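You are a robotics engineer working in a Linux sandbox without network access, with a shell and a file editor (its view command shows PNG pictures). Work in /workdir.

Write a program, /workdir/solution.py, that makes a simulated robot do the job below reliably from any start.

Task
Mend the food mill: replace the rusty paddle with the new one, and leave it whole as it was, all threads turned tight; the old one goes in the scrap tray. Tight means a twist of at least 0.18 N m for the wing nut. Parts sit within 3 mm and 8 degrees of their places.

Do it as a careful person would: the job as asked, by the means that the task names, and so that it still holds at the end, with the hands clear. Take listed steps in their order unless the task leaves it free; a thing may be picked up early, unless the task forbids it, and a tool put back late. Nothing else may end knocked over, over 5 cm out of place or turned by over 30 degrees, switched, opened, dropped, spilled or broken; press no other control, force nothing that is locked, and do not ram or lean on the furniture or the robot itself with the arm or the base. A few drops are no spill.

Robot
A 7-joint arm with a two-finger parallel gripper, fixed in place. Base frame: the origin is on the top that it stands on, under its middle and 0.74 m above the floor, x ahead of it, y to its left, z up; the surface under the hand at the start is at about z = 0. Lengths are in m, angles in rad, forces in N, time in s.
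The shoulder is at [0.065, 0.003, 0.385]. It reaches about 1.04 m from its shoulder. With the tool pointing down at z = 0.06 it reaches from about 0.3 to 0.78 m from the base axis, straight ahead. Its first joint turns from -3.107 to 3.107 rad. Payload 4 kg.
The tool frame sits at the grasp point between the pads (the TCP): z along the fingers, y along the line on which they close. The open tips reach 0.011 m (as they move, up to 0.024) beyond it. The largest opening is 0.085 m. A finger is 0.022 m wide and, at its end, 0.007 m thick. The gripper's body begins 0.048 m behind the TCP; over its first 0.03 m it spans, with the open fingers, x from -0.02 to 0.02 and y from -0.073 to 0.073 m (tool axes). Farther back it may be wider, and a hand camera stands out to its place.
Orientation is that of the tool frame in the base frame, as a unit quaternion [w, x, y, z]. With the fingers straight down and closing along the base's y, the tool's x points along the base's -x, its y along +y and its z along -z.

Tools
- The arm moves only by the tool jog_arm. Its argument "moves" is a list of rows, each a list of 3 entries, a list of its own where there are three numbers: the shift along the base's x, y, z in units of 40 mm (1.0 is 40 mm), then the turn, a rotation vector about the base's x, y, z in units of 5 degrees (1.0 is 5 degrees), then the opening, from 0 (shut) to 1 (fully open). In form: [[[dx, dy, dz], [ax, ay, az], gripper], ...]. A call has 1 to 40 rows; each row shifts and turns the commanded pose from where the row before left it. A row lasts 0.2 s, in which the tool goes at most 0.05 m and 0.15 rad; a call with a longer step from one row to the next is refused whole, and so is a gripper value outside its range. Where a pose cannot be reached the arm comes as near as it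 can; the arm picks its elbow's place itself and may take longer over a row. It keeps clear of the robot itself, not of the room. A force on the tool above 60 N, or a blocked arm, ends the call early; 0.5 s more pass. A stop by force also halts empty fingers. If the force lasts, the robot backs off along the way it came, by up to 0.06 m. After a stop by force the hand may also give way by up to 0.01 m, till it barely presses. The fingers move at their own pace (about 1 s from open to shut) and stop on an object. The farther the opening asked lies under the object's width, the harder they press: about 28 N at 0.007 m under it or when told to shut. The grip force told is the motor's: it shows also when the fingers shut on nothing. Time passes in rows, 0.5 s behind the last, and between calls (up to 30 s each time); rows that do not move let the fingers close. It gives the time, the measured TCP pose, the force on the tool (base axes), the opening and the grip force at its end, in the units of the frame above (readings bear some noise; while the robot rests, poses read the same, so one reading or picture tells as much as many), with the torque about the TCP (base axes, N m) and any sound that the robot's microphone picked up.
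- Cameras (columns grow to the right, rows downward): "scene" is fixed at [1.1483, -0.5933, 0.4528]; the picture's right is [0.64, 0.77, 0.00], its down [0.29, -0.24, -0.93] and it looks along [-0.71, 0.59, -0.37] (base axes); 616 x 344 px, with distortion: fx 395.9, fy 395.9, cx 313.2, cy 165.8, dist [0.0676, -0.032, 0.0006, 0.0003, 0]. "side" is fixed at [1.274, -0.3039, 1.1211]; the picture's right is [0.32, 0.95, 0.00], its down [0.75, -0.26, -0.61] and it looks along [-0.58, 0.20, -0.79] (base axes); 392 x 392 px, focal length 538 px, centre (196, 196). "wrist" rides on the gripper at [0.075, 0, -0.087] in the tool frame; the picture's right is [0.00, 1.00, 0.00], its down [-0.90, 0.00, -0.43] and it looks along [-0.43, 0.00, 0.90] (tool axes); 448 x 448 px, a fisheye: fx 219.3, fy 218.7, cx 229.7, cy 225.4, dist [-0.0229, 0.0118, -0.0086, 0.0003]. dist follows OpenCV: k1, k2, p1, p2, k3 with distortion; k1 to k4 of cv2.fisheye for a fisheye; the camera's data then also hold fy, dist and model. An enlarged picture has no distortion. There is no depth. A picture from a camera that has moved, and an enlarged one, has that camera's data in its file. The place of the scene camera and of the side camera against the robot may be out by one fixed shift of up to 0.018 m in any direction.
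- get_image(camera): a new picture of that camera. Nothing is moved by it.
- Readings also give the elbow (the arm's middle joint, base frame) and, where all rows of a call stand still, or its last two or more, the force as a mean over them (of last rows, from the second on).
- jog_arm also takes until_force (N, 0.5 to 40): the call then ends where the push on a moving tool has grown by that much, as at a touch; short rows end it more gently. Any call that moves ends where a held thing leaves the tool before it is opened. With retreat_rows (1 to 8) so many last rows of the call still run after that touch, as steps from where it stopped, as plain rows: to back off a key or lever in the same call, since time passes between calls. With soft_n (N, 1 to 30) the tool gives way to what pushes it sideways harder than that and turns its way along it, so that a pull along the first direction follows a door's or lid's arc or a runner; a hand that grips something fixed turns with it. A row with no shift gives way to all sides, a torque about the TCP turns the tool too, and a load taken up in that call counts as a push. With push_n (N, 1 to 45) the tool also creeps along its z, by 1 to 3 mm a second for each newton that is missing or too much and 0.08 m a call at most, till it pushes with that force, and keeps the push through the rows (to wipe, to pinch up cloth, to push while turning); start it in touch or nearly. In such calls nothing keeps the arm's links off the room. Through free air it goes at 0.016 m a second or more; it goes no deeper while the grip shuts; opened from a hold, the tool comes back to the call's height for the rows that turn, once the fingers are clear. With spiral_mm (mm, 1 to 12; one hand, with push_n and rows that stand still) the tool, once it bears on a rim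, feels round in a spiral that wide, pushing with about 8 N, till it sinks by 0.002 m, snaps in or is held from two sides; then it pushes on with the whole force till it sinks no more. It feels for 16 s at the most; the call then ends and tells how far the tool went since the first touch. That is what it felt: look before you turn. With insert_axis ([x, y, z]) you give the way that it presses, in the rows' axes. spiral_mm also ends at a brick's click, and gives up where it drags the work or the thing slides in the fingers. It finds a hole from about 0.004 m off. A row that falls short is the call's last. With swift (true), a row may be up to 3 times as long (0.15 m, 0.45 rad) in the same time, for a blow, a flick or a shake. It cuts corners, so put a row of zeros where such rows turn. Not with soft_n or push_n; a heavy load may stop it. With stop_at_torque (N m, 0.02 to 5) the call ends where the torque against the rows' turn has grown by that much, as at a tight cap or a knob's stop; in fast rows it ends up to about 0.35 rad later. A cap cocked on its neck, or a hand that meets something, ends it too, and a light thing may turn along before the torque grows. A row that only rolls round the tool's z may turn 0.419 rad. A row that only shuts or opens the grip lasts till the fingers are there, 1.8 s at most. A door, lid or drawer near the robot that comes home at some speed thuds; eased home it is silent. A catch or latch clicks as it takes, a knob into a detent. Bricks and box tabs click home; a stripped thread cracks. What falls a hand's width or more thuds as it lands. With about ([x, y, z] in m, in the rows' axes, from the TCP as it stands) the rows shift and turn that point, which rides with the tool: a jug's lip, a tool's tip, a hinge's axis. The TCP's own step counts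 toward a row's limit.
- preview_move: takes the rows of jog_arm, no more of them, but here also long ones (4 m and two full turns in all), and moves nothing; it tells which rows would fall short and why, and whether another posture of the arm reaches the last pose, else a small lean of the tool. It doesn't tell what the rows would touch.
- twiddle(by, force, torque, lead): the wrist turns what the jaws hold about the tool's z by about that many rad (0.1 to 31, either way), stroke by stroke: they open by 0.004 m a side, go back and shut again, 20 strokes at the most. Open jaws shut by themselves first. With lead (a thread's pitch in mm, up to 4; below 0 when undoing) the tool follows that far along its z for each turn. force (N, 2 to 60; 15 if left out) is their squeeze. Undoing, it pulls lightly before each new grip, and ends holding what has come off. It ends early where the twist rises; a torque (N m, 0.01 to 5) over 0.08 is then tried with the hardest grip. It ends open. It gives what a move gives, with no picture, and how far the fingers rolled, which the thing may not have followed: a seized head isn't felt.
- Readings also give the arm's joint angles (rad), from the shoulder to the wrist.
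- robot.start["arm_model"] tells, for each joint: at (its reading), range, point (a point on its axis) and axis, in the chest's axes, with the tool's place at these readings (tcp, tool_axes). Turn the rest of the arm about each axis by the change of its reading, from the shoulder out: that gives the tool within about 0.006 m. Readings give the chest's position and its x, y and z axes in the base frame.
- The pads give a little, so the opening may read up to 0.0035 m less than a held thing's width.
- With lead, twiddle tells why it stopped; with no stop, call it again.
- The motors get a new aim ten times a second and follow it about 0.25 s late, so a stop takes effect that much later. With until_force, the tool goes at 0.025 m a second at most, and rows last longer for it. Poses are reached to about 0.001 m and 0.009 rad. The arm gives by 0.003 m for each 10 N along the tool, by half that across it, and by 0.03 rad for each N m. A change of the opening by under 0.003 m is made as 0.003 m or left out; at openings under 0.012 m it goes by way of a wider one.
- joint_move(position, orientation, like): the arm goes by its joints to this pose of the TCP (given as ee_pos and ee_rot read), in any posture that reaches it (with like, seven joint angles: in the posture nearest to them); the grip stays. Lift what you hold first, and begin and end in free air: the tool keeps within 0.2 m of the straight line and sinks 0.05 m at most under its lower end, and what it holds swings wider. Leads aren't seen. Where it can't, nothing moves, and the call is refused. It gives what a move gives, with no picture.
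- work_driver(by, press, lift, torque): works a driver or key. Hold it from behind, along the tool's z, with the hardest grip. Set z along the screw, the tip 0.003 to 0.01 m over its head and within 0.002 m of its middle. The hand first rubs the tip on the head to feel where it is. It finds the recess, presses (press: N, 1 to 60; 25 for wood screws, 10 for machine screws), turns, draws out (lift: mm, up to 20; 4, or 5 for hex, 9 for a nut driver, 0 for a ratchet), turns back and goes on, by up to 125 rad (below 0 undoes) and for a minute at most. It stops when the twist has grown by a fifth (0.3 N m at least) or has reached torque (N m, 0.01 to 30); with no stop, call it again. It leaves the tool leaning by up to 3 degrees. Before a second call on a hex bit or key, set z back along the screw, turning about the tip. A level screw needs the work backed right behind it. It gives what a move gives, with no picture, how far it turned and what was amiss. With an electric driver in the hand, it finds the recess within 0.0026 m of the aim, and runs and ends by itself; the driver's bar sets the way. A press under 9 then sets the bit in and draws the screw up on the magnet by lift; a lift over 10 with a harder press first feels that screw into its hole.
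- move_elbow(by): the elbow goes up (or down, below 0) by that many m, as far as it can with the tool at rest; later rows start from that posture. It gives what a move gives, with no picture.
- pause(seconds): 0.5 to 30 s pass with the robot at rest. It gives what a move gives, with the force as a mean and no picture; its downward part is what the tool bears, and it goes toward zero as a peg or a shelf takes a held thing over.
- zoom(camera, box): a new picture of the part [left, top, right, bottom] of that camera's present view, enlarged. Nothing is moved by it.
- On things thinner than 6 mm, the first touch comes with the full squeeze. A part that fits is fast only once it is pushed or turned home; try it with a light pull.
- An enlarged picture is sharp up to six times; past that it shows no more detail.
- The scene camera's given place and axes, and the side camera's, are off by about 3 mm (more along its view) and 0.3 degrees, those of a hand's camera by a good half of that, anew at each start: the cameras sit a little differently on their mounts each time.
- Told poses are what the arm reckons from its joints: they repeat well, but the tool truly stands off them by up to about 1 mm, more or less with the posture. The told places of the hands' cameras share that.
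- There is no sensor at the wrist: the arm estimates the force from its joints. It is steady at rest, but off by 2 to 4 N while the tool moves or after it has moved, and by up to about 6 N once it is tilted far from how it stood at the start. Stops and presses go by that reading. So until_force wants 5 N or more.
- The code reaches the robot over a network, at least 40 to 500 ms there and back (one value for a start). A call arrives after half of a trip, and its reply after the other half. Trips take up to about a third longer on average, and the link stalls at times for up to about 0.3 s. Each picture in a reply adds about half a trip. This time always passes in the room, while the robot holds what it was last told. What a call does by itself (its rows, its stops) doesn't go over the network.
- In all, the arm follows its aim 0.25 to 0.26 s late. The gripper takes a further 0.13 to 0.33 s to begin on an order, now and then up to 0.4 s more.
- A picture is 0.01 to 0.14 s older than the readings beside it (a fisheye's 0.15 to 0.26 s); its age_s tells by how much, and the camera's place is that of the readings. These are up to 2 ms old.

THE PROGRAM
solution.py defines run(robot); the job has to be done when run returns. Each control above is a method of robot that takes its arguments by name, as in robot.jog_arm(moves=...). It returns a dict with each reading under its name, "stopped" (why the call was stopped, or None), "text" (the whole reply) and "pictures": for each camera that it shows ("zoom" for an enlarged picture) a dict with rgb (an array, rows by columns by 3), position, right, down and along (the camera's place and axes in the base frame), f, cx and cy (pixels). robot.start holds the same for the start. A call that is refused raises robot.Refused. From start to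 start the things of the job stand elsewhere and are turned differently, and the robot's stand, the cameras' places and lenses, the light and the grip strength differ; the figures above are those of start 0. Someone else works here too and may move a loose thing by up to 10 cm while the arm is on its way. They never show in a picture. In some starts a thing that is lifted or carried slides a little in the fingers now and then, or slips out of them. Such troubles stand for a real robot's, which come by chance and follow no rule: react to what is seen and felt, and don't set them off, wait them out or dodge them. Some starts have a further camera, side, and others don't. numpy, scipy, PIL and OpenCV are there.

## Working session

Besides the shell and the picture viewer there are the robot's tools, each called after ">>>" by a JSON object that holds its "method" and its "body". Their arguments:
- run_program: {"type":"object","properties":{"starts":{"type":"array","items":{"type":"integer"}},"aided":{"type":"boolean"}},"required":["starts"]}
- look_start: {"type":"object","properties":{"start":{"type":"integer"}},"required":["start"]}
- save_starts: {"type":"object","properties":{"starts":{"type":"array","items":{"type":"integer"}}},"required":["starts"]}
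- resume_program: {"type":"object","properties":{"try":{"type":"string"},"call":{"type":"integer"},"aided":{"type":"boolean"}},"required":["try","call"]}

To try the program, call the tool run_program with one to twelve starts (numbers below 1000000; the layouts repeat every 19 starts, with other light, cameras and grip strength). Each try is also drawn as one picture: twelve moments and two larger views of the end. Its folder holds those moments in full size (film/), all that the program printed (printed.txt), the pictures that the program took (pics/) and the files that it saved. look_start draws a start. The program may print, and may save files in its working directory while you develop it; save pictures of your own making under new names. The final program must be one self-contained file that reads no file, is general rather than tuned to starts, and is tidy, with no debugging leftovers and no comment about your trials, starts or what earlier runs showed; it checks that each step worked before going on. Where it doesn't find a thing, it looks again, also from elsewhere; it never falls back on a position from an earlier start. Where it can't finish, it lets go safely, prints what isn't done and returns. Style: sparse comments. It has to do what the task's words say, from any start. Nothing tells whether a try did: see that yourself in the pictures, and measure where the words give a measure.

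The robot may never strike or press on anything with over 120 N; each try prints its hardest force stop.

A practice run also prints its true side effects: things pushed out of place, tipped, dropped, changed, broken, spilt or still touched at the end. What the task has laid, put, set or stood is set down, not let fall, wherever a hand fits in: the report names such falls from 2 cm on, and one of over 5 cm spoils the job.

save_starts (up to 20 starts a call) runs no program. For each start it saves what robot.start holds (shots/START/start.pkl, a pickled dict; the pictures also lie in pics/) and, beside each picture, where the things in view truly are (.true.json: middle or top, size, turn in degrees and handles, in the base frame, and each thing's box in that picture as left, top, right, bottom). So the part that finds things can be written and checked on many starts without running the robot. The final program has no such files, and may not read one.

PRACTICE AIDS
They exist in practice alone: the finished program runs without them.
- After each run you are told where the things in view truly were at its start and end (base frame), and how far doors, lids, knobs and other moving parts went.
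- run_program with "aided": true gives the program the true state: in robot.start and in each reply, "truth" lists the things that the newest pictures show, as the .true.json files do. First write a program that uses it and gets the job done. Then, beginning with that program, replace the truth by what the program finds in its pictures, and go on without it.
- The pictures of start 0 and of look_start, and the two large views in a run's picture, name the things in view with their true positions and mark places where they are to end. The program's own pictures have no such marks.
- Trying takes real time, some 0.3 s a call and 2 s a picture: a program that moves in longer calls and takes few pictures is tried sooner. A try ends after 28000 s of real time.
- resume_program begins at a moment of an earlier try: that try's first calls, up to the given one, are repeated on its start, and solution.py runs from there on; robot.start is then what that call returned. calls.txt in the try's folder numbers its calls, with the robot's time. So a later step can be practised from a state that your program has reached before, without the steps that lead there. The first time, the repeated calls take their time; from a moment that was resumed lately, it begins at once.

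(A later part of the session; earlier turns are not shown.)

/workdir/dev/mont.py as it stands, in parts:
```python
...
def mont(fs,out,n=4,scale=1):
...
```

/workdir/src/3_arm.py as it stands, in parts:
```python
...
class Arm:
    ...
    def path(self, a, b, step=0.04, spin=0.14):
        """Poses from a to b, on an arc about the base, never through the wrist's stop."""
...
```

```bash
cd /workdir; cat src/2_see.py
```

```text
# Vision

class View:
    """A wrist picture with the pose of its camera and of the tool."""

    def __init__(self, pic, mount, error, gap):
        self.pic, self.gap = pic, gap
        self.rgb = np.asarray(pic['rgb'], np.float32)
        self.smooth = cv2.GaussianBlur(self.rgb, (0, 0), 0.8)
        self.told = camera_pose(pic)
        self.tool = self.told @ mount.inv()
        self.correct(error)

    def correct(self, error):
        self.pose = self.told @ Pose(error[:3], turn(error[3:]))

    def project(self, P):
        return project(self.pic, self.pose, P)

    def scale(self, p):
        """Pixels per metre at a point."""
        uv = self.project(p + MM * np.array([NIL, X, Y]))
        return np.sqrt(abs(np.linalg.det(uv[1:] - uv[0]))) / MM

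    def sees(self, P):
        """Which points are in the picture and not behind the gripper."""
        h, w = self.rgb.shape[:2]
        uv = self.project(P)
        seen = ((uv > 3) & (uv < [w - 4, h - 4])).all(-1)
        if self.pic.get('model') == 'fisheye':
            seen &= flat(uv - [self.pic['cx'], self.pic['cy']]) < 0.5 * w
        to_tool = self.tool.inv()
        eye = to_tool @ self.pose.p
        ray = to_tool @ P - eye
        tip = fingertip(self.gap) + MM
        for x in (11.5 * MM, 0.0, -11.5 * MM):
            t = (x - eye[0]) / np.minimum(ray[..., 0], -1e-9)
            y, z = abs(eye[1] + t * ray[..., 1]), eye[2] + t * ray[..., 2]
            out = y - self.gap / 2
            finger = (z < tip) & (out > -0.7 * MM) & (out < 9 * MM + 0.7 * (tip - z))
            seen &= ~((t < 1) & (finger | ((z < -10 * MM) & (y < 0.09))))
        return seen

    def sample(self, image, uv):
        h, w = image.shape[:2]
        i = np.rint(uv).astype(int)
        return image[i[..., 1].clip(0, h - 1), i[..., 0].clip(0, w - 1)]

    def outline(self, model, pose):
        """Pixels and normals of the model's edges, and which of them show."""
        P = pose @ model.pts
        uv = self.project(P)
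        t = self.project(P + 0.2 * MM * model.tan @ pose.R.T) - uv
        t /= flat(t)[:, None] + 1e-12
        return uv, t[:, ::-1] * [1, -1], self.sees(P)

    def grain(self, sigma):
        """Edge directions as complex numbers of doubled angle, near 1 in size on a clear edge."""
        image = cv2.GaussianBlur(self.rgb, (0, 0), sigma)
        g = (cv2.Sobel(image, cv2.CV_32F, 1, 0) + 1j * cv2.Sobel(image, cv2.CV_32F, 0, 1)) / 8
        return (g * g).sum(2) / ((abs(g) ** 2).sum(2) + (7 / sigma) ** 2)

    def search(self, model, poses, shifts, step):
        """The best of the poses at each shift, as (score, pose), the best first."""
        grain = self.grain(np.clip(0.45 * step * self.scale(poses[0].p), 0.8, 12))
        best, which = np.full(len(shifts), -1.0), np.zeros(len(shifts), int)
        thin = slice(None, None, 2 if len(model.pts) > 100 else 1)
        for k, pose in enumerate(poses):
            _, n, seen = (a[thin] for a in self.outline(model, pose))
            want = np.conj(n[seen] @ [1, 1j]) ** 2
            for i in range(0, len(shifts), 2000):
                P = shifts[i:i + 2000, None] + (pose @ model.pts[thin][seen])
                score = (self.sample(grain, self.project(P)) * want).real.sum(1)
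                score /= max(seen.sum(), 0.5 * len(seen))
                better = np.flatnonzero(score > best[i:i + 2000])
                best[i + better], which[i + better] = score[better], k
        return [(best[i], poses[which[i]] + shifts[i]) for i in np.argsort(-best)[:400]]

    def snap(self, model, pose, reach):
        """For each model point the nearest clear edge along its normal, with a weight."""
        uv, normal, seen = self.outline(model, pose)
        s = np.arange(-reach - 1.5, reach + 1.6, 0.5)
        along = normal[:, ::-1] * [1, -1]
        profile = 0
        for side in (-1.5, 0, 1.5):
            at = ((uv + side * along)[:, None] + s[:, None] * normal[:, None]).astype(np.float32)
            profile += cv2.remap(self.smooth, at[..., 0], at[..., 1], cv2.INTER_LINEAR,
                                 borderMode=cv2.BORDER_REPLICATE) / 3
        g, s = np.linalg.norm(profile[:, 4:] - profile[:, :-4], axis=2) / 2, s[2:-2]
        peak = (g[:, 1:-1] >= g[:, :-2]) & (g[:, 1:-1] > g[:, 2:])
        worth = peak * np.sqrt(g[:, 1:-1]) * np.exp(-(s[1:-1] / reach) ** 2)
        k, i = worth.argmax(1) + 1, np.arange(len(uv))
        a, b, c = g[i, k - 1], g[i, k], g[i, k + 1]
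        shift = (s[k] + 0.25 * (a - c) / np.minimum(a - 2 * b + c, -1e-6)).clip(-reach, reach)
        weight = seen * (worth.max(1) > 0) * b ** 2 / (b ** 2 + 16)
        return uv + shift[:, None] * normal, normal, weight

    def misfit(self, model, pose, snapped):
        uv, normal, weight = snapped
        return ((self.project(pose @ model.pts) - uv) * normal).sum(1).clip(-99, 99) * weight

    def fit(self, model, pose, play, axes=np.eye(3), slack=1.5 * MM):
        """Refines a pose; play is how far it may be off along and about the axes, in mm and deg."""
        unit = np.array(play) * np.repeat([MM, DEG], 3)

        def at(x):
            return pose.turned(axes @ (x * unit)[3:]) + axes @ (x * unit)[:3]

        x = np.zeros(6)
        for reach in np.geomspace(max(3.0, slack * self.scale(pose.p)), 2.0, 4):
            snapped = self.snap(model, at(x), reach)
            soft = 0.35 * reach

            def cost(x):
                r = self.misfit(model, at(x), snapped)
                return np.r_[np.sign(r) * soft * np.sqrt(np.log1p((r / soft) ** 2)), x]

            x = least_squares(cost, x, method='lm', max_nfev=60).x
        return self.score(model, at(x)), at(x)

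    def score(self, model, pose):
        """The share of the model's edges that the picture bears out."""
        uv, normal, seen = self.outline(model, pose)
        near = max(1.0, 0.15 * MM * self.scale(pose.p))
        snapped = self.snap(model, pose, 3 * near)
        close = np.exp(-0.5 * (flat(snapped[0] - uv) / near) ** 2)
        grain = self.sample(self.grain(1.0), snapped[0]) * np.conj(normal @ [1, 1j]) ** 2
        return (seen * close * grain.real.clip(0, 1)).sum() / max(seen.sum(), 0.4 * len(seen))

    def match(self, model, poses, shifts, step, play, axes=np.eye(3), tries=3):
        """Searches, refines the best few places and gives the best as (score, pose)."""
        found = distinct(self.search(model, poses, shifts, step), 2.5 * step, tries)
        return max((self.fit(model, pose, play, axes, 1.2 * step) for _, pose in found),
                   key=lambda f: f[0])

    def chroma(self, P):
        """The colour at points in space, with the brightness taken out."""
        rgb = self.sample(self.smooth, self.project(P))
        return (rgb - rgb.mean(-1, keepdims=True)) / (rgb.mean(-1, keepdims=True) + 10)


def camera_pose(pic):
    axes = np.array([pic['right'], pic['down'], pic['along']], float).T
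    return Pose(pic['position'], Rotation.from_matrix(axes).as_matrix())


def project(pic, camera, P):
    q = (np.asarray(P) - camera.p) @ camera.R
    x, y, z = q[..., 0], q[..., 1], q[..., 2]
    if pic.get('model') == 'fisheye':
        k, r = pic['dist'], np.hypot(x, y) + 1e-12
        t = np.arctan2(r, z)
        s = np.minimum(t, 1.2) ** 2
        g = t * (1 + s * (k[0] + s * (k[1] + s * (k[2] + s * k[3])))) / r
    else:
        g = 1 / np.maximum(z, 1e-3)
    return np.stack([pic['f'] * g * x + pic['cx'], pic.get('fy', pic['f']) * g * y + pic['cy']], -1)


def fingertip(gap):
    """How far the tips reach beyond the TCP at an opening."""
    return np.interp(gap, [0.0, 0.03, 0.05, 0.07, 0.085], [0.024, 0.0235, 0.0212, 0.0165, 0.011])


def distinct(found, apart, n):
    kept = []
    for score, pose in found:
        if len(kept) < n and all(np.linalg.norm(pose.p - k.p) > apart for _, k in kept):
            kept.append((score, pose))
    return kept


def redness(chroma):
    return chroma @ [1, -2, 1]


def yellowness(chroma):
    return np.minimum(chroma[..., 0], chroma[..., 1]) - chroma[..., 2]


def mill_guesses(view):
    """Places where a round rim has a long red bar across it."""
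    spots = view.pose.p * [1, 1, 0] + lattice(0.6, 5 * MM)
    spots = spots[view.sees(spots + 0.1 * Z)]
    spots = spots[(redness(view.chroma(spots[:, None] + 0.108 * Z + lattice(0.03, 0.015))) > 0.2).any(1)]
    if not len(spots):
        return []
    below = view.pose.p * [1, 1, 0]
    rims = view.search(Edges(ring(0, 98, 86, 48)), [Pose(below)], spots - below, 5 * MM)
    bar = np.array([[x, y, 108] for x in np.r_[-84:-20:8, 28:92:8] for y in (-7, 7, -26, 26)]) * MM
    found = []
    for score, rim in distinct(rims, 8 * MM, 40):
        for yaw in np.arange(0, 180, 3) * DEG:
            pose = upright(rim.p, yaw)
            red = redness(view.chroma(pose @ bar)).clip(0, 0.3).reshape(-1, 2, 2).mean((0, 2)) / 0.3
            found.append((score + red[0] - red[1], pose))
    return [f for f in distinct(sorted(found, key=lambda f: -f[0]), 0.05, 2) if f[0] > 0.8]


def calibrate(views, poses):
    """The camera's error on its mount and the mill's pose, from views all round the mill."""
    unit = np.array([2 * MM] * 3 + [0.2 * DEG] * 3 + [0.02, 0.02, 0.1])
    middle = upright(np.mean([p.p for p in poses], 0) * [1, 1, 0], poses[0].yaw)

    def apply(x):
        for view in views:
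            view.correct((x * unit)[:6])
        return middle.turned(x[8] * unit[8] * Z) + np.r_[(x * unit)[6:8], 0]

    x = np.zeros(9)
    for reach in (2.0, 2.5, 2.0):
        snapped = [view.snap(MILL, pose, reach) for view, pose in zip(views, poses)]

        def cost(x):
            mill = apply(x)
            return np.concatenate([v.misfit(MILL, mill, s) for v, s in zip(views, snapped)] + [x])

        x = least_squares(cost, x, loss='soft_l1', f_scale=0.7).x
        poses = [apply(x)] * len(views)
    return (x * unit)[:6], poses[0]
```

```bash
cd /workdir; cat src/3_arm.py; cat tmp/survey.py; cat dev/util.py dev/mont.py
```

```text
# Motion

OPEN = 0.085
WRIST = 0.31
REACH = (0.265, 0.712)


class Arm:
    def __init__(self, robot):
        self.robot = robot
        start = robot.start
        self.shoulder = (np.array(start['chest position'])
                         + np.array(start['arm_model']['point'][0]) * [1, 1, 0])
        self.opening = min(OPEN, start['finger_gap'])
        self.read(start)
        self.aim = self.pose
        self.lens = start['pictures']['wrist']
        self.mount = self.pose.inv() @ camera_pose(self.lens)
        self.error = np.zeros(6)
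        self.rested = False

    def read(self, reply):
        w, x, y, z = reply['ee_rot']
        self.pose = Pose(reply['ee_pos'], Rotation.from_quat([x, y, z, w]).as_matrix())
        self.force, self.twist = np.array(reply['wrist_force']), reply['torque'][2]
        self.gap, self.elbow = reply['finger_gap'], np.array(reply['elbow'])
        self.stopped = reply['stopped']
        self.rested = False

    def bearing(self, p):
        return np.arctan2(p[1] - self.shoulder[1], p[0] - self.shoulder[0])

    def roll(self, pose):
        """About the last joint's angle: zero with the camera facing away from the base."""
        return wrap(pose.yaw - self.bearing(pose.p))

    def stretch(self, pose):
        return np.linalg.norm(pose.p - WRIST * pose.R[:, 2] - self.shoulder)

    def reaches(self, pose):
        return REACH[0] < self.stretch(pose) < REACH[1]

    def leaned(self, pose, about=None):
        """The pose, leaned as little as brings it within reach."""
        axis = heading(self.bearing(pose.p) - np.pi / 2)
        for lean in sorted(steps(40, 1), key=abs):
            if self.reaches(pose.turned(lean * DEG * axis, about)):
                return pose.turned(lean * DEG * axis, about)
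        return pose

    def run(self, rows, **options):
        """Rows are (pose, opening). True unless the motion was stopped."""
        for i in range(0, len(rows), 40):
            moves = []
            for pose, opening in rows[i:i + 40]:
                moves.append([((pose.p - self.aim.p) / 0.04).tolist(),
                              (rotvec(pose.R @ self.aim.R.T) / (5 * DEG)).tolist(),
                              float(opening / OPEN)])
                self.aim, self.opening = pose, opening
            self.read(self.robot.jog_arm(moves=moves, **options))
            if self.stopped or 'push_n' in options:
                self.aim = self.pose
            if self.stopped:
                if 'left the tool' in self.stopped:
                    raise Lost('it slipped out of the fingers')
                return False
        return True

    def path(self, a, b, step=0.04, spin=0.14):
        """Poses from a to b, on an arc about the base, never through the wrist's stop."""
        def unpack(pose):
            tilt = rotvec(hand(NIL, pose.yaw).R.T @ pose.R)
            return np.r_[self.bearing(pose.p), flat(pose.p - self.shoulder), pose.p[2],
                         self.roll(pose), tilt]

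        u, v = unpack(a), unpack(b)
        if abs(wrap(v[3] - u[3])) < 10 * DEG:
            v[3] = u[3] + wrap(v[3] - u[3])
        d = v - u
        length = np.linalg.norm([d[0] * max(u[1], v[1]), d[1], d[2]])
        angle = np.hypot(d[0] + d[3], np.linalg.norm(d[4:]))
        n = max(1, int(np.ceil(max(length / step, angle / spin))))
        poses = []
        for k in range(1, n + 1):
            w = u + d * k / n
            p = self.shoulder * [1, 1, 0] + w[1] * heading(w[0]) + w[2] * Z
            poses.append(hand(p, w[0] + w[3]) @ Pose(NIL, turn(w[4:])))
        return poses

    def move(self, *goals, opening=None, step=0.04, rest=False):
        opening = self.opening if opening is None else opening
        poses = [self.aim]
        for goal in goals:
            poses += self.path(poses[-1], goal, step)
        if not self.run([(pose, opening) for pose in poses[1:] + poses[-1:] * 2 * rest]):
            raise Failed('the hand met something: ' + self.stopped)
        self.rested = rest
        miss = self.pose.p - self.aim.p
        if np.linalg.norm(miss) > 8 * MM:
            self.aim = self.pose
            raise Failed('the hand fell short of its goal')

    def settle(self, goal, near=0.5 * MM, tries=5):
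        """Goes to a pose and corrects what the joints' friction leaves over."""
        self.move(goal, step=0.02, rest=True)
        for _ in range(tries):
            shift, spin = goal.p - self.pose.p, rotvec(goal.R @ self.pose.R.T)
            if flat(shift) < near and abs(shift[2]) < 1.4 * near and abs(spin[2]) < near / 0.08:
                break
            self.run([(self.aim.turned(0.7 * spin) + 0.7 * shift, self.opening)])
        self.aim = Pose((self.aim.p + goal.p) / 2, self.aim.R) if tries else self.aim

    def grip(self, opening):
        self.run([(self.aim, opening)] * 2)

    def lower(self, depth, force=6.0, step=2 * MM):
        """Down until something bears; True if it did."""
        n = int(np.ceil(depth / step))
        rows = [(self.aim + -depth * k / n * Z, self.opening) for k in range(1, n + 1)]
        return not self.run(rows, until_force=force)

    def spin_rows(self, start, angle, opening, step=0.39, about=None):
        n = max(1, int(np.ceil(abs(angle) / step)))
        return [(start.turned(angle * k / n * Z, about), opening) for k in range(1, n + 1)]

    def raise_elbow(self):
        """Turning the wrist lets the elbow drift aside and down; this brings it back."""
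        side = heading(self.bearing(self.pose.p) + np.pi / 2)
        if abs((self.elbow - self.shoulder) @ side) > 0.08:
            try:
                self.read(self.robot.move_elbow(by=0.3))
            except self.robot.Refused:
                return
            self.aim = self.pose

    def unfold(self, height):
        """Rises and takes the posture with the elbow up and the wrist in the middle of its range."""
        n = int(np.ceil(max(height - self.aim.p[2], 0.001) / 0.04))
        rise = max(height - self.aim.p[2], 0.0) * Z
        self.run([(self.aim + rise * k / n, OPEN) for k in range(1, n + 1)])
        bearing = self.bearing(self.pose.p)
        goal = hand(self.shoulder * [1, 1, 0] + 0.46 * heading(bearing) + height * Z, bearing)
        x, y, z, w = Rotation.from_matrix(goal.R).as_quat()
        self.read(self.robot.joint_move(position=goal.p.tolist(), orientation=[w, x, y, z],
                                        like=[bearing, 0.5, 0, 1.3, 0, 1.3, 0]))
        self.aim = goal if np.linalg.norm(goal.p - self.pose.p) < 2 * MM else self.pose

    def look(self, points=None, margin=0.0):
        """A wrist picture, enlarged to just hold the points if there are any."""
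        if not self.rested:
            self.run([(self.aim, self.opening)])
            self.rested = True
        if points is None:
            pic = self.robot.get_image(camera='wrist')['pictures']['wrist']
        else:
            around = np.asarray(points)[:, None] + margin * np.array([X, -X, Y, -Y])
            uv = project(self.lens, self.pose @ self.mount, around.reshape(-1, 3))
            size = self.lens['rgb'].shape[1]
            half = np.clip(np.ptp(uv, axis=0).max() / 2, size / 12, size / 4)
            middle = ((uv.min(0) + uv.max(0)) / 2).clip(half + 20, size - half - 20)
            box = np.rint(np.r_[middle - half, middle + half]).astype(int).tolist()
            pic = self.robot.zoom(camera='wrist', box=box)['pictures']['zoom']
        return View(pic, self.mount, self.error, self.gap)

    def viewpoint(self, p, yaw, height):
        """The hand's pose with the camera at a height straight over a point."""
        pose = hand(NIL, yaw)
        eye = p + height * Z
        return self.leaned(pose + (eye - pose @ self.mount.p), eye)


def run(robot):
    import time
    arm = Arm(robot)
    arm.unfold(0.42)
    g = mill_guesses(arm.look()); print([(round(s,2), p.p, p.yaw/DEG) for s,p in g])
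    mill = g[0][1]
    b = arm.bearing(mill.p)
    for d in (-0.35, 0.35):
        arm.move(hand(arm.shoulder*[1,1,0]+0.5*heading(b+d)+0.42*Z, b+d), rest=True); arm.look()
    views, poses = [], []
    arm.move(hand(mill.p*[1,1,0]+0.36*Z, b))
    for roll, z in ((0,0.31),(-120,0.22),(0,0.21),(120,0.22)):
        arm.move(arm.leaned(hand(mill.p+z*Z, b+roll*DEG)), rest=True)
        v = arm.look(mill @ MILL.pts, 0.01)
        s, p = v.match(MILL, [mill.turned(a*DEG*Z) for a in steps(6,2)], lattice(0.016,2*MM), 2*MM, (5,5,4,.2,.2,3))
        print(round(s,2), np.round(p.p*1000,1), round(p.yaw/DEG,2)); views.append(v); poses.append(p)
        if roll==0 and z>.3: mill=upright(p.p*[1,1,0],p.yaw)
    arm.error, mill = calibrate(views, poses)
    print('cal', np.round(arm.error/np.repeat([MM,DEG],3),2), np.round(mill.p*1000,1), round(mill.yaw/DEG,2), [round(v.score(MILL,mill),2) for v in views])
    for sgn in (1,-1):
        N = mill @ np.array([sgn*0.098,0,0.108]); yaw = b+wrap(mill.yaw-b,np.pi)
        arm.move(arm.viewpoint(N,yaw,0.19), rest=True)
        v = arm.look(N+NUT.pts, 0.01)
        s,p = v.match(NUT,[upright(N,a*DEG) for a in range(0,180,10)], lattice(0.005,MM), MM, (2,2,.05,.05,.05,10))
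        print('nut',round(s,2), np.round((p.p-N)*1000,2), round(p.yaw/DEG,1))
    arm.move(arm.viewpoint(mill.p+0.11*Z,yaw,0.2), rest=True); arm.look(mill.p+0.12*Z+lattice(0.06,0.06))
import json,numpy as np,cv2,glob
def load(path):
    c=json.load(open(path+'.json'))
    for k in ('position','right','down','along','dist'):
        if k in c: c[k]=np.array(c[k],float)
    c['rgb']=cv2.imread(path+'.png')[...,::-1].copy()
    return c
def save(im,name='tmp/a.png'): cv2.imwrite(name,np.ascontiguousarray(im[...,::-1]))
def tile(ims,n):
    h=max(i.shape[0] for i in ims); w=max(i.shape[1] for i in ims); n=min(n,len(ims))
    out=np.zeros((h*((len(ims)+n-1)//n),w*n,3),np.uint8)
    for k,i in enumerate(ims): out[(k//n)*h:(k//n)*h+i.shape[0],(k%n)*w:(k%n)*w+i.shape[1]]=i
    return out
import sys,glob
from PIL import Image,ImageDraw
def mont(fs,out,n=4,scale=1):
    ims=[Image.open(f).convert('RGB') for f in fs]
    w=max(i.width for i in ims);h=max(i.height for i in ims)
    n=min(n,len(ims))
    im=Image.new('RGB',(w*n,h*((len(ims)+n-1)//n)))
    for k,(i,f) in enumerate(zip(ims,fs)):
        ImageDraw.Draw(i).text((3,3),f.split('/')[-1],fill=(255,0,255))
        im.paste(i,((k%n)*w,(k//n)*h))
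    if scale!=1: im=im.resize((int(im.width*scale),int(im.height*scale)),Image.LANCZOS)
    im.save(out)
if __name__=='__main__':
    run=sys.argv[1] if len(sys.argv)>1 and sys.argv[1]!='-' else sorted(glob.glob('runs/*'))[-1]
    pat=sys.argv[2] if len(sys.argv)>2 else '*zoom*'
    n=int(sys.argv[3]) if len(sys.argv)>3 else 4
    sc=float(sys.argv[4]) if len(sys.argv)>4 else 1
    fs=sorted(glob.glob(f'{run}/pics/{pat}.png'))
    print(run,len(fs)); mont(fs,'tmp/a.png',n,sc)
```

```bash
cd /workdir; cat > build.sh <<'E'
#!/bin/sh
cat src/1_geom.py src/2_see.py src/3_arm.py src/4_job.py "$@" > solution.py
E
chmod +x build.sh; diff <(cat src/1_geom.py src/2_see.py src/3_arm.py tmp/survey.py) solution.py && echo same
```

```text
same
```

>>> {"method": "run_program", "body": {"starts": [0,1,2,3,4,5]}}

```text
start 0: the program ran to its end; ended at 43 s after 23 calls; force stops 0; side effects: none; picture: runs/014_start0/film.png
truly, at the start (base frame, m): new paddle middle [0.462, 0.11, 0.042], turned -90.0 degrees; red bridge middle [0.537, -0.099, 0.103], turned 135.0 degrees; mill crank middle [0.545, -0.07, 0.135], turned 75.0 degrees; wing nut middle [0.607, -0.168, 0.118], turned 135.0 degrees; wing nut middle [0.468, -0.03, 0.118], turned 135.0 degrees; rusty paddle middle [0.537, -0.099, 0.086], turned 75.0 degrees; scrap top [0.66, -0.236, 0.004], turned -37.0 degrees
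truly, at the end (base frame, m): new paddle middle [0.462, 0.11, 0.042], turned -90.0 degrees; red bridge middle [0.537, -0.099, 0.103], turned 135.0 degrees; mill crank middle [0.545, -0.07, 0.135], turned 75.0 degrees; wing nut middle [0.607, -0.168, 0.118], turned 135.0 degrees; wing nut middle [0.468, -0.03, 0.118], turned 135.0 degrees; rusty paddle middle [0.537, -0.099, 0.086], turned 75.0 degrees; scrap top [0.66, -0.236, 0.004], turned -37.0 degrees; leaflet middle [0.361, -0.335, 0.133], turned 127.0 degrees; scrap tray middle [0.66, -0.236, 0.011], turned -37.0 degrees
[(np.float64(1.5), array([ 0.5395, -0.0939,  0.    ]), np.float64(135.0))]
0.79 [536.3 -96.4  -3.3] 134.98
0.81 [ 539.4 -100.    -3.1] 135.03
0.73 [536.2 -96.5  -3.3] 134.92
0.82 [ 534.7 -100.7   -3.5] 135.0
cal [ 1.95  0.26 -3.43 -0.06  0.09  0.02] [536.8 -99.    0. ] 134.98 [np.float64(0.78), np.float64(0.8), np.float64(0.73), np.float64(0.81)]
nut 0.61 [-0.02 -0.06  0.  ] 150.3
nut 0.6 [-0.19 -0.03  0.01] 150.3

start 1: the program ran to its end; ended at 41 s after 23 calls; force stops 0; side effects: none; picture: runs/014_start1/film.png
truly, at the start (base frame, m): new paddle middle [0.38, -0.017, 0.042], turned 162.0 degrees; red bridge middle [0.573, -0.205, 0.103], turned 135.0 degrees; mill crank middle [0.58, -0.176, 0.135], turned 75.0 degrees; wing nut middle [0.642, -0.274, 0.118], turned 135.0 degrees; wing nut middle [0.503, -0.136, 0.118], turned 135.0 degrees; rusty paddle middle [0.573, -0.205, 0.086], turned 75.0 degrees; scrap top [0.682, -0.331, 0.004], turned -31.0 degrees; leaflet middle [0.371, -0.502, 0.133], turned 132.0 degrees
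truly, at the end (base frame, m): new paddle middle [0.38, -0.017, 0.042], turned 162.0 degrees; red bridge middle [0.573, -0.205, 0.103], turned 135.0 degrees; mill crank middle [0.58, -0.176, 0.135], turned 75.0 degrees; wing nut middle [0.642, -0.274, 0.118], turned 135.0 degrees; wing nut middle [0.503, -0.136, 0.118], turned 135.0 degrees; rusty paddle middle [0.573, -0.205, 0.086], turned 75.0 degrees; scrap top [0.682, -0.331, 0.004], turned -31.0 degrees; scrap tray middle [0.682, -0.331, 0.011], turned -31.0 degrees; leaflet middle [0.371, -0.502, 0.133], turned 132.0 degrees
[(np.float64(1.34), array([ 0.5712, -0.206 ,  0.    ]), np.float64(135.0))]
0.81 [ 572.5 -203.    -1.1] 134.89
0.8 [ 575.1 -204.9   -0.7] 134.93
0.76 [ 572.5 -203.2   -1.1] 134.85
0.77 [ 572.4 -206.    -1.1] 134.81
cal [ 0.67 -0.53 -1.48  0.05  0.09  0.04] [ 573.3 -204.7    0. ] 134.86 [np.float64(0.81), np.float64(0.79), np.float64(0.75), np.float64(0.76)]
nut 0.95 [-0.52 -0.08  0.  ] 134.9
nut 0.64 [-0.15  0.14  0.  ] 149.1

start 2: the program ran to its end; ended at 45 s after 23 calls; force stops 0; side effects: none; picture: runs/014_start2/film.png
truly, at the start (base frame, m): new paddle middle [0.385, 0.113, 0.042], turned 160.0 degrees; red bridge middle [0.573, -0.064, 0.103], turned 135.0 degrees; mill crank middle [0.58, -0.035, 0.135], turned 75.0 degrees; wing nut middle [0.642, -0.133, 0.118], turned 135.0 degrees; wing nut middle [0.503, 0.006, 0.118], turned 135.0 degrees; rusty paddle middle [0.573, -0.064, 0.086], turned 75.0 degrees; scrap top [0.757, -0.247, 0.004], turned 135.0 degrees
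truly, at the end (base frame, m): new paddle middle [0.385, 0.113, 0.042], turned 160.0 degrees; red bridge middle [0.573, -0.064, 0.103], turned 135.0 degrees; mill crank middle [0.58, -0.035, 0.135], turned 75.0 degrees; wing nut middle [0.642, -0.133, 0.118], turned 135.0 degrees; wing nut middle [0.503, 0.006, 0.118], turned 135.0 degrees; rusty paddle middle [0.573, -0.064, 0.086], turned 75.0 degrees; scrap top [0.757, -0.247, 0.004], turned 135.0 degrees; leaflet middle [0.431, -0.362, 0.133], turned 151.0 degrees; scrap tray middle [0.757, -0.247, 0.011], turned 135.0 degrees
[(np.float64(1.27), array([ 0.5709, -0.0635,  0.    ]), np.float64(135.0))]
0.77 [572.9 -63.9   0.7] 134.93
0.82 [571.2 -64.1   1.1] 134.93
0.73 [573.1 -64.1   1.1] 134.89
0.85 [572.4 -62.2   0.8] 134.91
cal [-1.3   0.78  1.25  0.07  0.14  0.08] [572.2 -63.4   0. ] 134.87 [np.float64(0.77), np.float64(0.81), np.float64(0.73), np.float64(0.84)]
nut 0.59 [-0.14 -0.14  0.01] 150.0
nut 0.59 [0.   0.17 0.01] 150.0

start 3: the program ran to its end; ended at 44 s after 23 calls; force stops 0; side effects: none; picture: runs/014_start3/film.png
truly, at the start (base frame, m): new paddle middle [0.395, 0.128, 0.042], turned 20.0 degrees; red bridge middle [0.502, -0.134, 0.103], turned 135.0 degrees; mill crank middle [0.51, -0.106, 0.135], turned 75.0 degrees; wing nut middle [0.571, -0.204, 0.118], turned 135.0 degrees; wing nut middle [0.433, -0.065, 0.118], turned 135.0 degrees; rusty paddle middle [0.502, -0.134, 0.086], turned 75.0 degrees; scrap top [0.648, -0.26, 0.004], turned -154.0 degrees
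truly, at the end (base frame, m): new paddle middle [0.395, 0.128, 0.042], turned 20.0 degrees; red bridge middle [0.502, -0.134, 0.103], turned 135.0 degrees; mill crank middle [0.51, -0.106, 0.135], turned 75.0 degrees; wing nut middle [0.571, -0.204, 0.118], turned 135.0 degrees; wing nut middle [0.433, -0.065, 0.118], turned 135.0 degrees; rusty paddle middle [0.502, -0.134, 0.086], turned 75.0 degrees; scrap top [0.648, -0.26, 0.004], turned -154.0 degrees; scrap tray middle [0.648, -0.26, 0.011], turned -154.0 degrees; leaflet middle [0.27, -0.369, 0.133], turned 124.0 degrees
[(np.float64(1.38), array([ 0.501 , -0.1294,  0.    ]), np.float64(135.0))]
0.81 [ 499.6 -131.7   -4.4] 135.09
0.83 [ 505.2 -135.2   -4.5] 135.19
0.44 [ 500.  -129.8    1.7] 134.95
0.8 [ 499.9 -138.1   -4.2] 135.04
cal [ 1.66  0.87 -5.03  0.26  0.15  0.02] [ 501.7 -135.     0. ] 135.13 [np.float64(0.81), np.float64(0.82), np.float64(0.74), np.float64(0.79)]
nut 0.6 [0.05 0.02 0.  ] 150.4
nut 0.93 [-0.31 -0.    0.01] 135.2

start 4: the program ran to its end; ended at 40 s after 23 calls; force stops 0; side effects: none; picture: runs/014_start4/film.png
truly, at the start (base frame, m): new paddle middle [0.647, 0.329, 0.042], turned 51.0 degrees; red bridge middle [0.537, 0.099, 0.103], turned 45.0 degrees; mill crank middle [0.566, 0.091, 0.135], turned -15.0 degrees; wing nut middle [0.468, 0.03, 0.118], turned 45.0 degrees; wing nut middle [0.607, 0.168, 0.118], turned 45.0 degrees; rusty paddle middle [0.537, 0.099, 0.086], turned -15.0 degrees; scrap top [0.409, -0.024, 0.004], turned 75.0 degrees; leaflet middle [0.305, 0.345, 0.133], turned 64.0 degrees; scrap tray middle [0.409, -0.024, 0.011], turned 75.0 degrees
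truly, at the end (base frame, m): new paddle middle [0.647, 0.329, 0.042], turned 51.0 degrees; red bridge middle [0.537, 0.099, 0.103], turned 45.0 degrees; mill crank middle [0.566, 0.091, 0.135], turned -15.0 degrees; wing nut middle [0.468, 0.03, 0.118], turned 45.0 degrees; wing nut middle [0.607, 0.168, 0.118], turned 45.0 degrees; rusty paddle middle [0.537, 0.099, 0.086], turned -15.0 degrees; scrap top [0.409, -0.024, 0.004], turned 75.0 degrees; scrap tray middle [0.409, -0.024, 0.011], turned 75.0 degrees; leaflet middle [0.305, 0.345, 0.133], turned 64.0 degrees
[(np.float64(1.58), array([0.5362, 0.0979, 0.    ]), np.float64(45.00000000000001))]
0.86 [536.8  99.1   0.9] 44.94
0.79 [538.5  98.3   0.7] 44.97
0.84 [537.2  99.2   1. ] 44.91
0.85 [537.8  97.1   1.2] 44.93
cal [ 0.37 -0.44  0.83  0.12  0.1   0.01] [537.9  98.2   0. ] 44.99 [np.float64(0.86), np.float64(0.73), np.float64(0.8), np.float64(0.84)]
nut 0.61 [-0.13 -0.11  0.  ] 60.2
nut 0.62 [ 0.28  0.06 -0.  ] 60.6

start 5: the program ran to its end; ended at 46 s after 23 calls; force stops 0; side effects: none; picture: runs/014_start5/film.png
truly, at the start (base frame, m): new paddle middle [0.54, 0.064, 0.042], turned -70.0 degrees; red bridge middle [0.573, -0.134, 0.103], turned 135.0 degrees; mill crank middle [0.58, -0.106, 0.135], turned 75.0 degrees; wing nut middle [0.642, -0.204, 0.118], turned 135.0 degrees; wing nut middle [0.503, -0.065, 0.118], turned 135.0 degrees; rusty paddle middle [0.573, -0.134, 0.086], turned 75.0 degrees; scrap top [0.757, -0.318, 0.004], turned 135.0 degrees; leaflet middle [0.357, -0.376, 0.133], turned 137.0 degrees
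truly, at the end (base frame, m): new paddle middle [0.54, 0.064, 0.042], turned -70.0 degrees; red bridge middle [0.573, -0.134, 0.103], turned 135.0 degrees; mill crank middle [0.58, -0.106, 0.135], turned 75.0 degrees; wing nut middle [0.642, -0.204, 0.118], turned 135.0 degrees; wing nut middle [0.503, -0.065, 0.118], turned 135.0 degrees; rusty paddle middle [0.573, -0.134, 0.086], turned 75.0 degrees; scrap top [0.757, -0.318, 0.004], turned 135.0 degrees; leaflet middle [0.357, -0.376, 0.133], turned 137.0 degrees; scrap tray middle [0.757, -0.318, 0.011], turned 135.0 degrees
[(np.float64(1.3), array([ 0.5725, -0.1377,  0.    ]), np.float64(135.0))]
0.81 [ 570.7 -133.9   -6.1] 134.89
0.46 [ 5.708e+02 -1.333e+02  4.000e-01] 134.92
0.46 [ 570.8 -131.8    0.6] 134.71
0.5 [ 575.6 -137.4    1.1] 134.92
cal [-0.14  0.46 -6.58  0.02  0.13  0.03] [ 573.  -135.2    0. ] 134.9 [np.float64(0.81), np.float64(0.82), np.float64(0.76), np.float64(0.82)]
nut 0.93 [-0.38 -0.05  0.01] 134.8
nut 0.61 [-0.33 -0.07  0.  ] 149.7
```

```bash
cd /workdir; ls runs/014_start0 runs/014_start0/pics; cat runs/014_start0/calls.txt | cut -c1-150; python -c "
import sys; sys.path.insert(0,'dev')
from mont import mont; import glob
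fs=[]
for s in range(4): fs+=sorted(glob.glob(f'runs/014_start{s}/pics/*wrist.png'))[-3:]
mont(fs,'tmp/a.png',3,1)"
```

```text
runs/014_start0:
calls.txt
film
film.png
pics
printed.txt
solution.py

runs/014_start0/pics:
000_scene.json
000_scene.png
000_side.json
000_side.png
000_wrist.json
000_wrist.png
005_wrist.json
005_wrist.png
007_wrist.json
007_wrist.png
010_wrist.json
010_wrist.png
013_zoom.json
013_zoom.png
016_zoom.json
016_zoom.png
018_zoom.json
018_zoom.png
021_zoom.json
021_zoom.png
024_zoom.json
024_zoom.png
026_zoom.json
026_zoom.png
028_zoom.json
028_zoom.png
1 0.8 s jog_arm
2 8.6 s joint_move
3 9.5 s jog_arm
4 9.6 s get_image
5 12.5 s jog_arm
6 12.7 s get_image
7 15.6 s jog_arm
8 15.7 s get_image
9 17.7 s jog_arm
10 19.2 s jog_arm
11 19.3 s zoom
12 23.6 s jog_arm
13 23.8 s zoom
14 28.1 s jog_arm
15 28.2 s zoom
16 32.5 s jog_arm
17 32.7 s zoom
18 38.1 s jog_arm
19 38.3 s zoom
20 40.8 s jog_arm
21 40.9 s zoom
22 42.8 s jog_arm
23 42.9 s zoom
```

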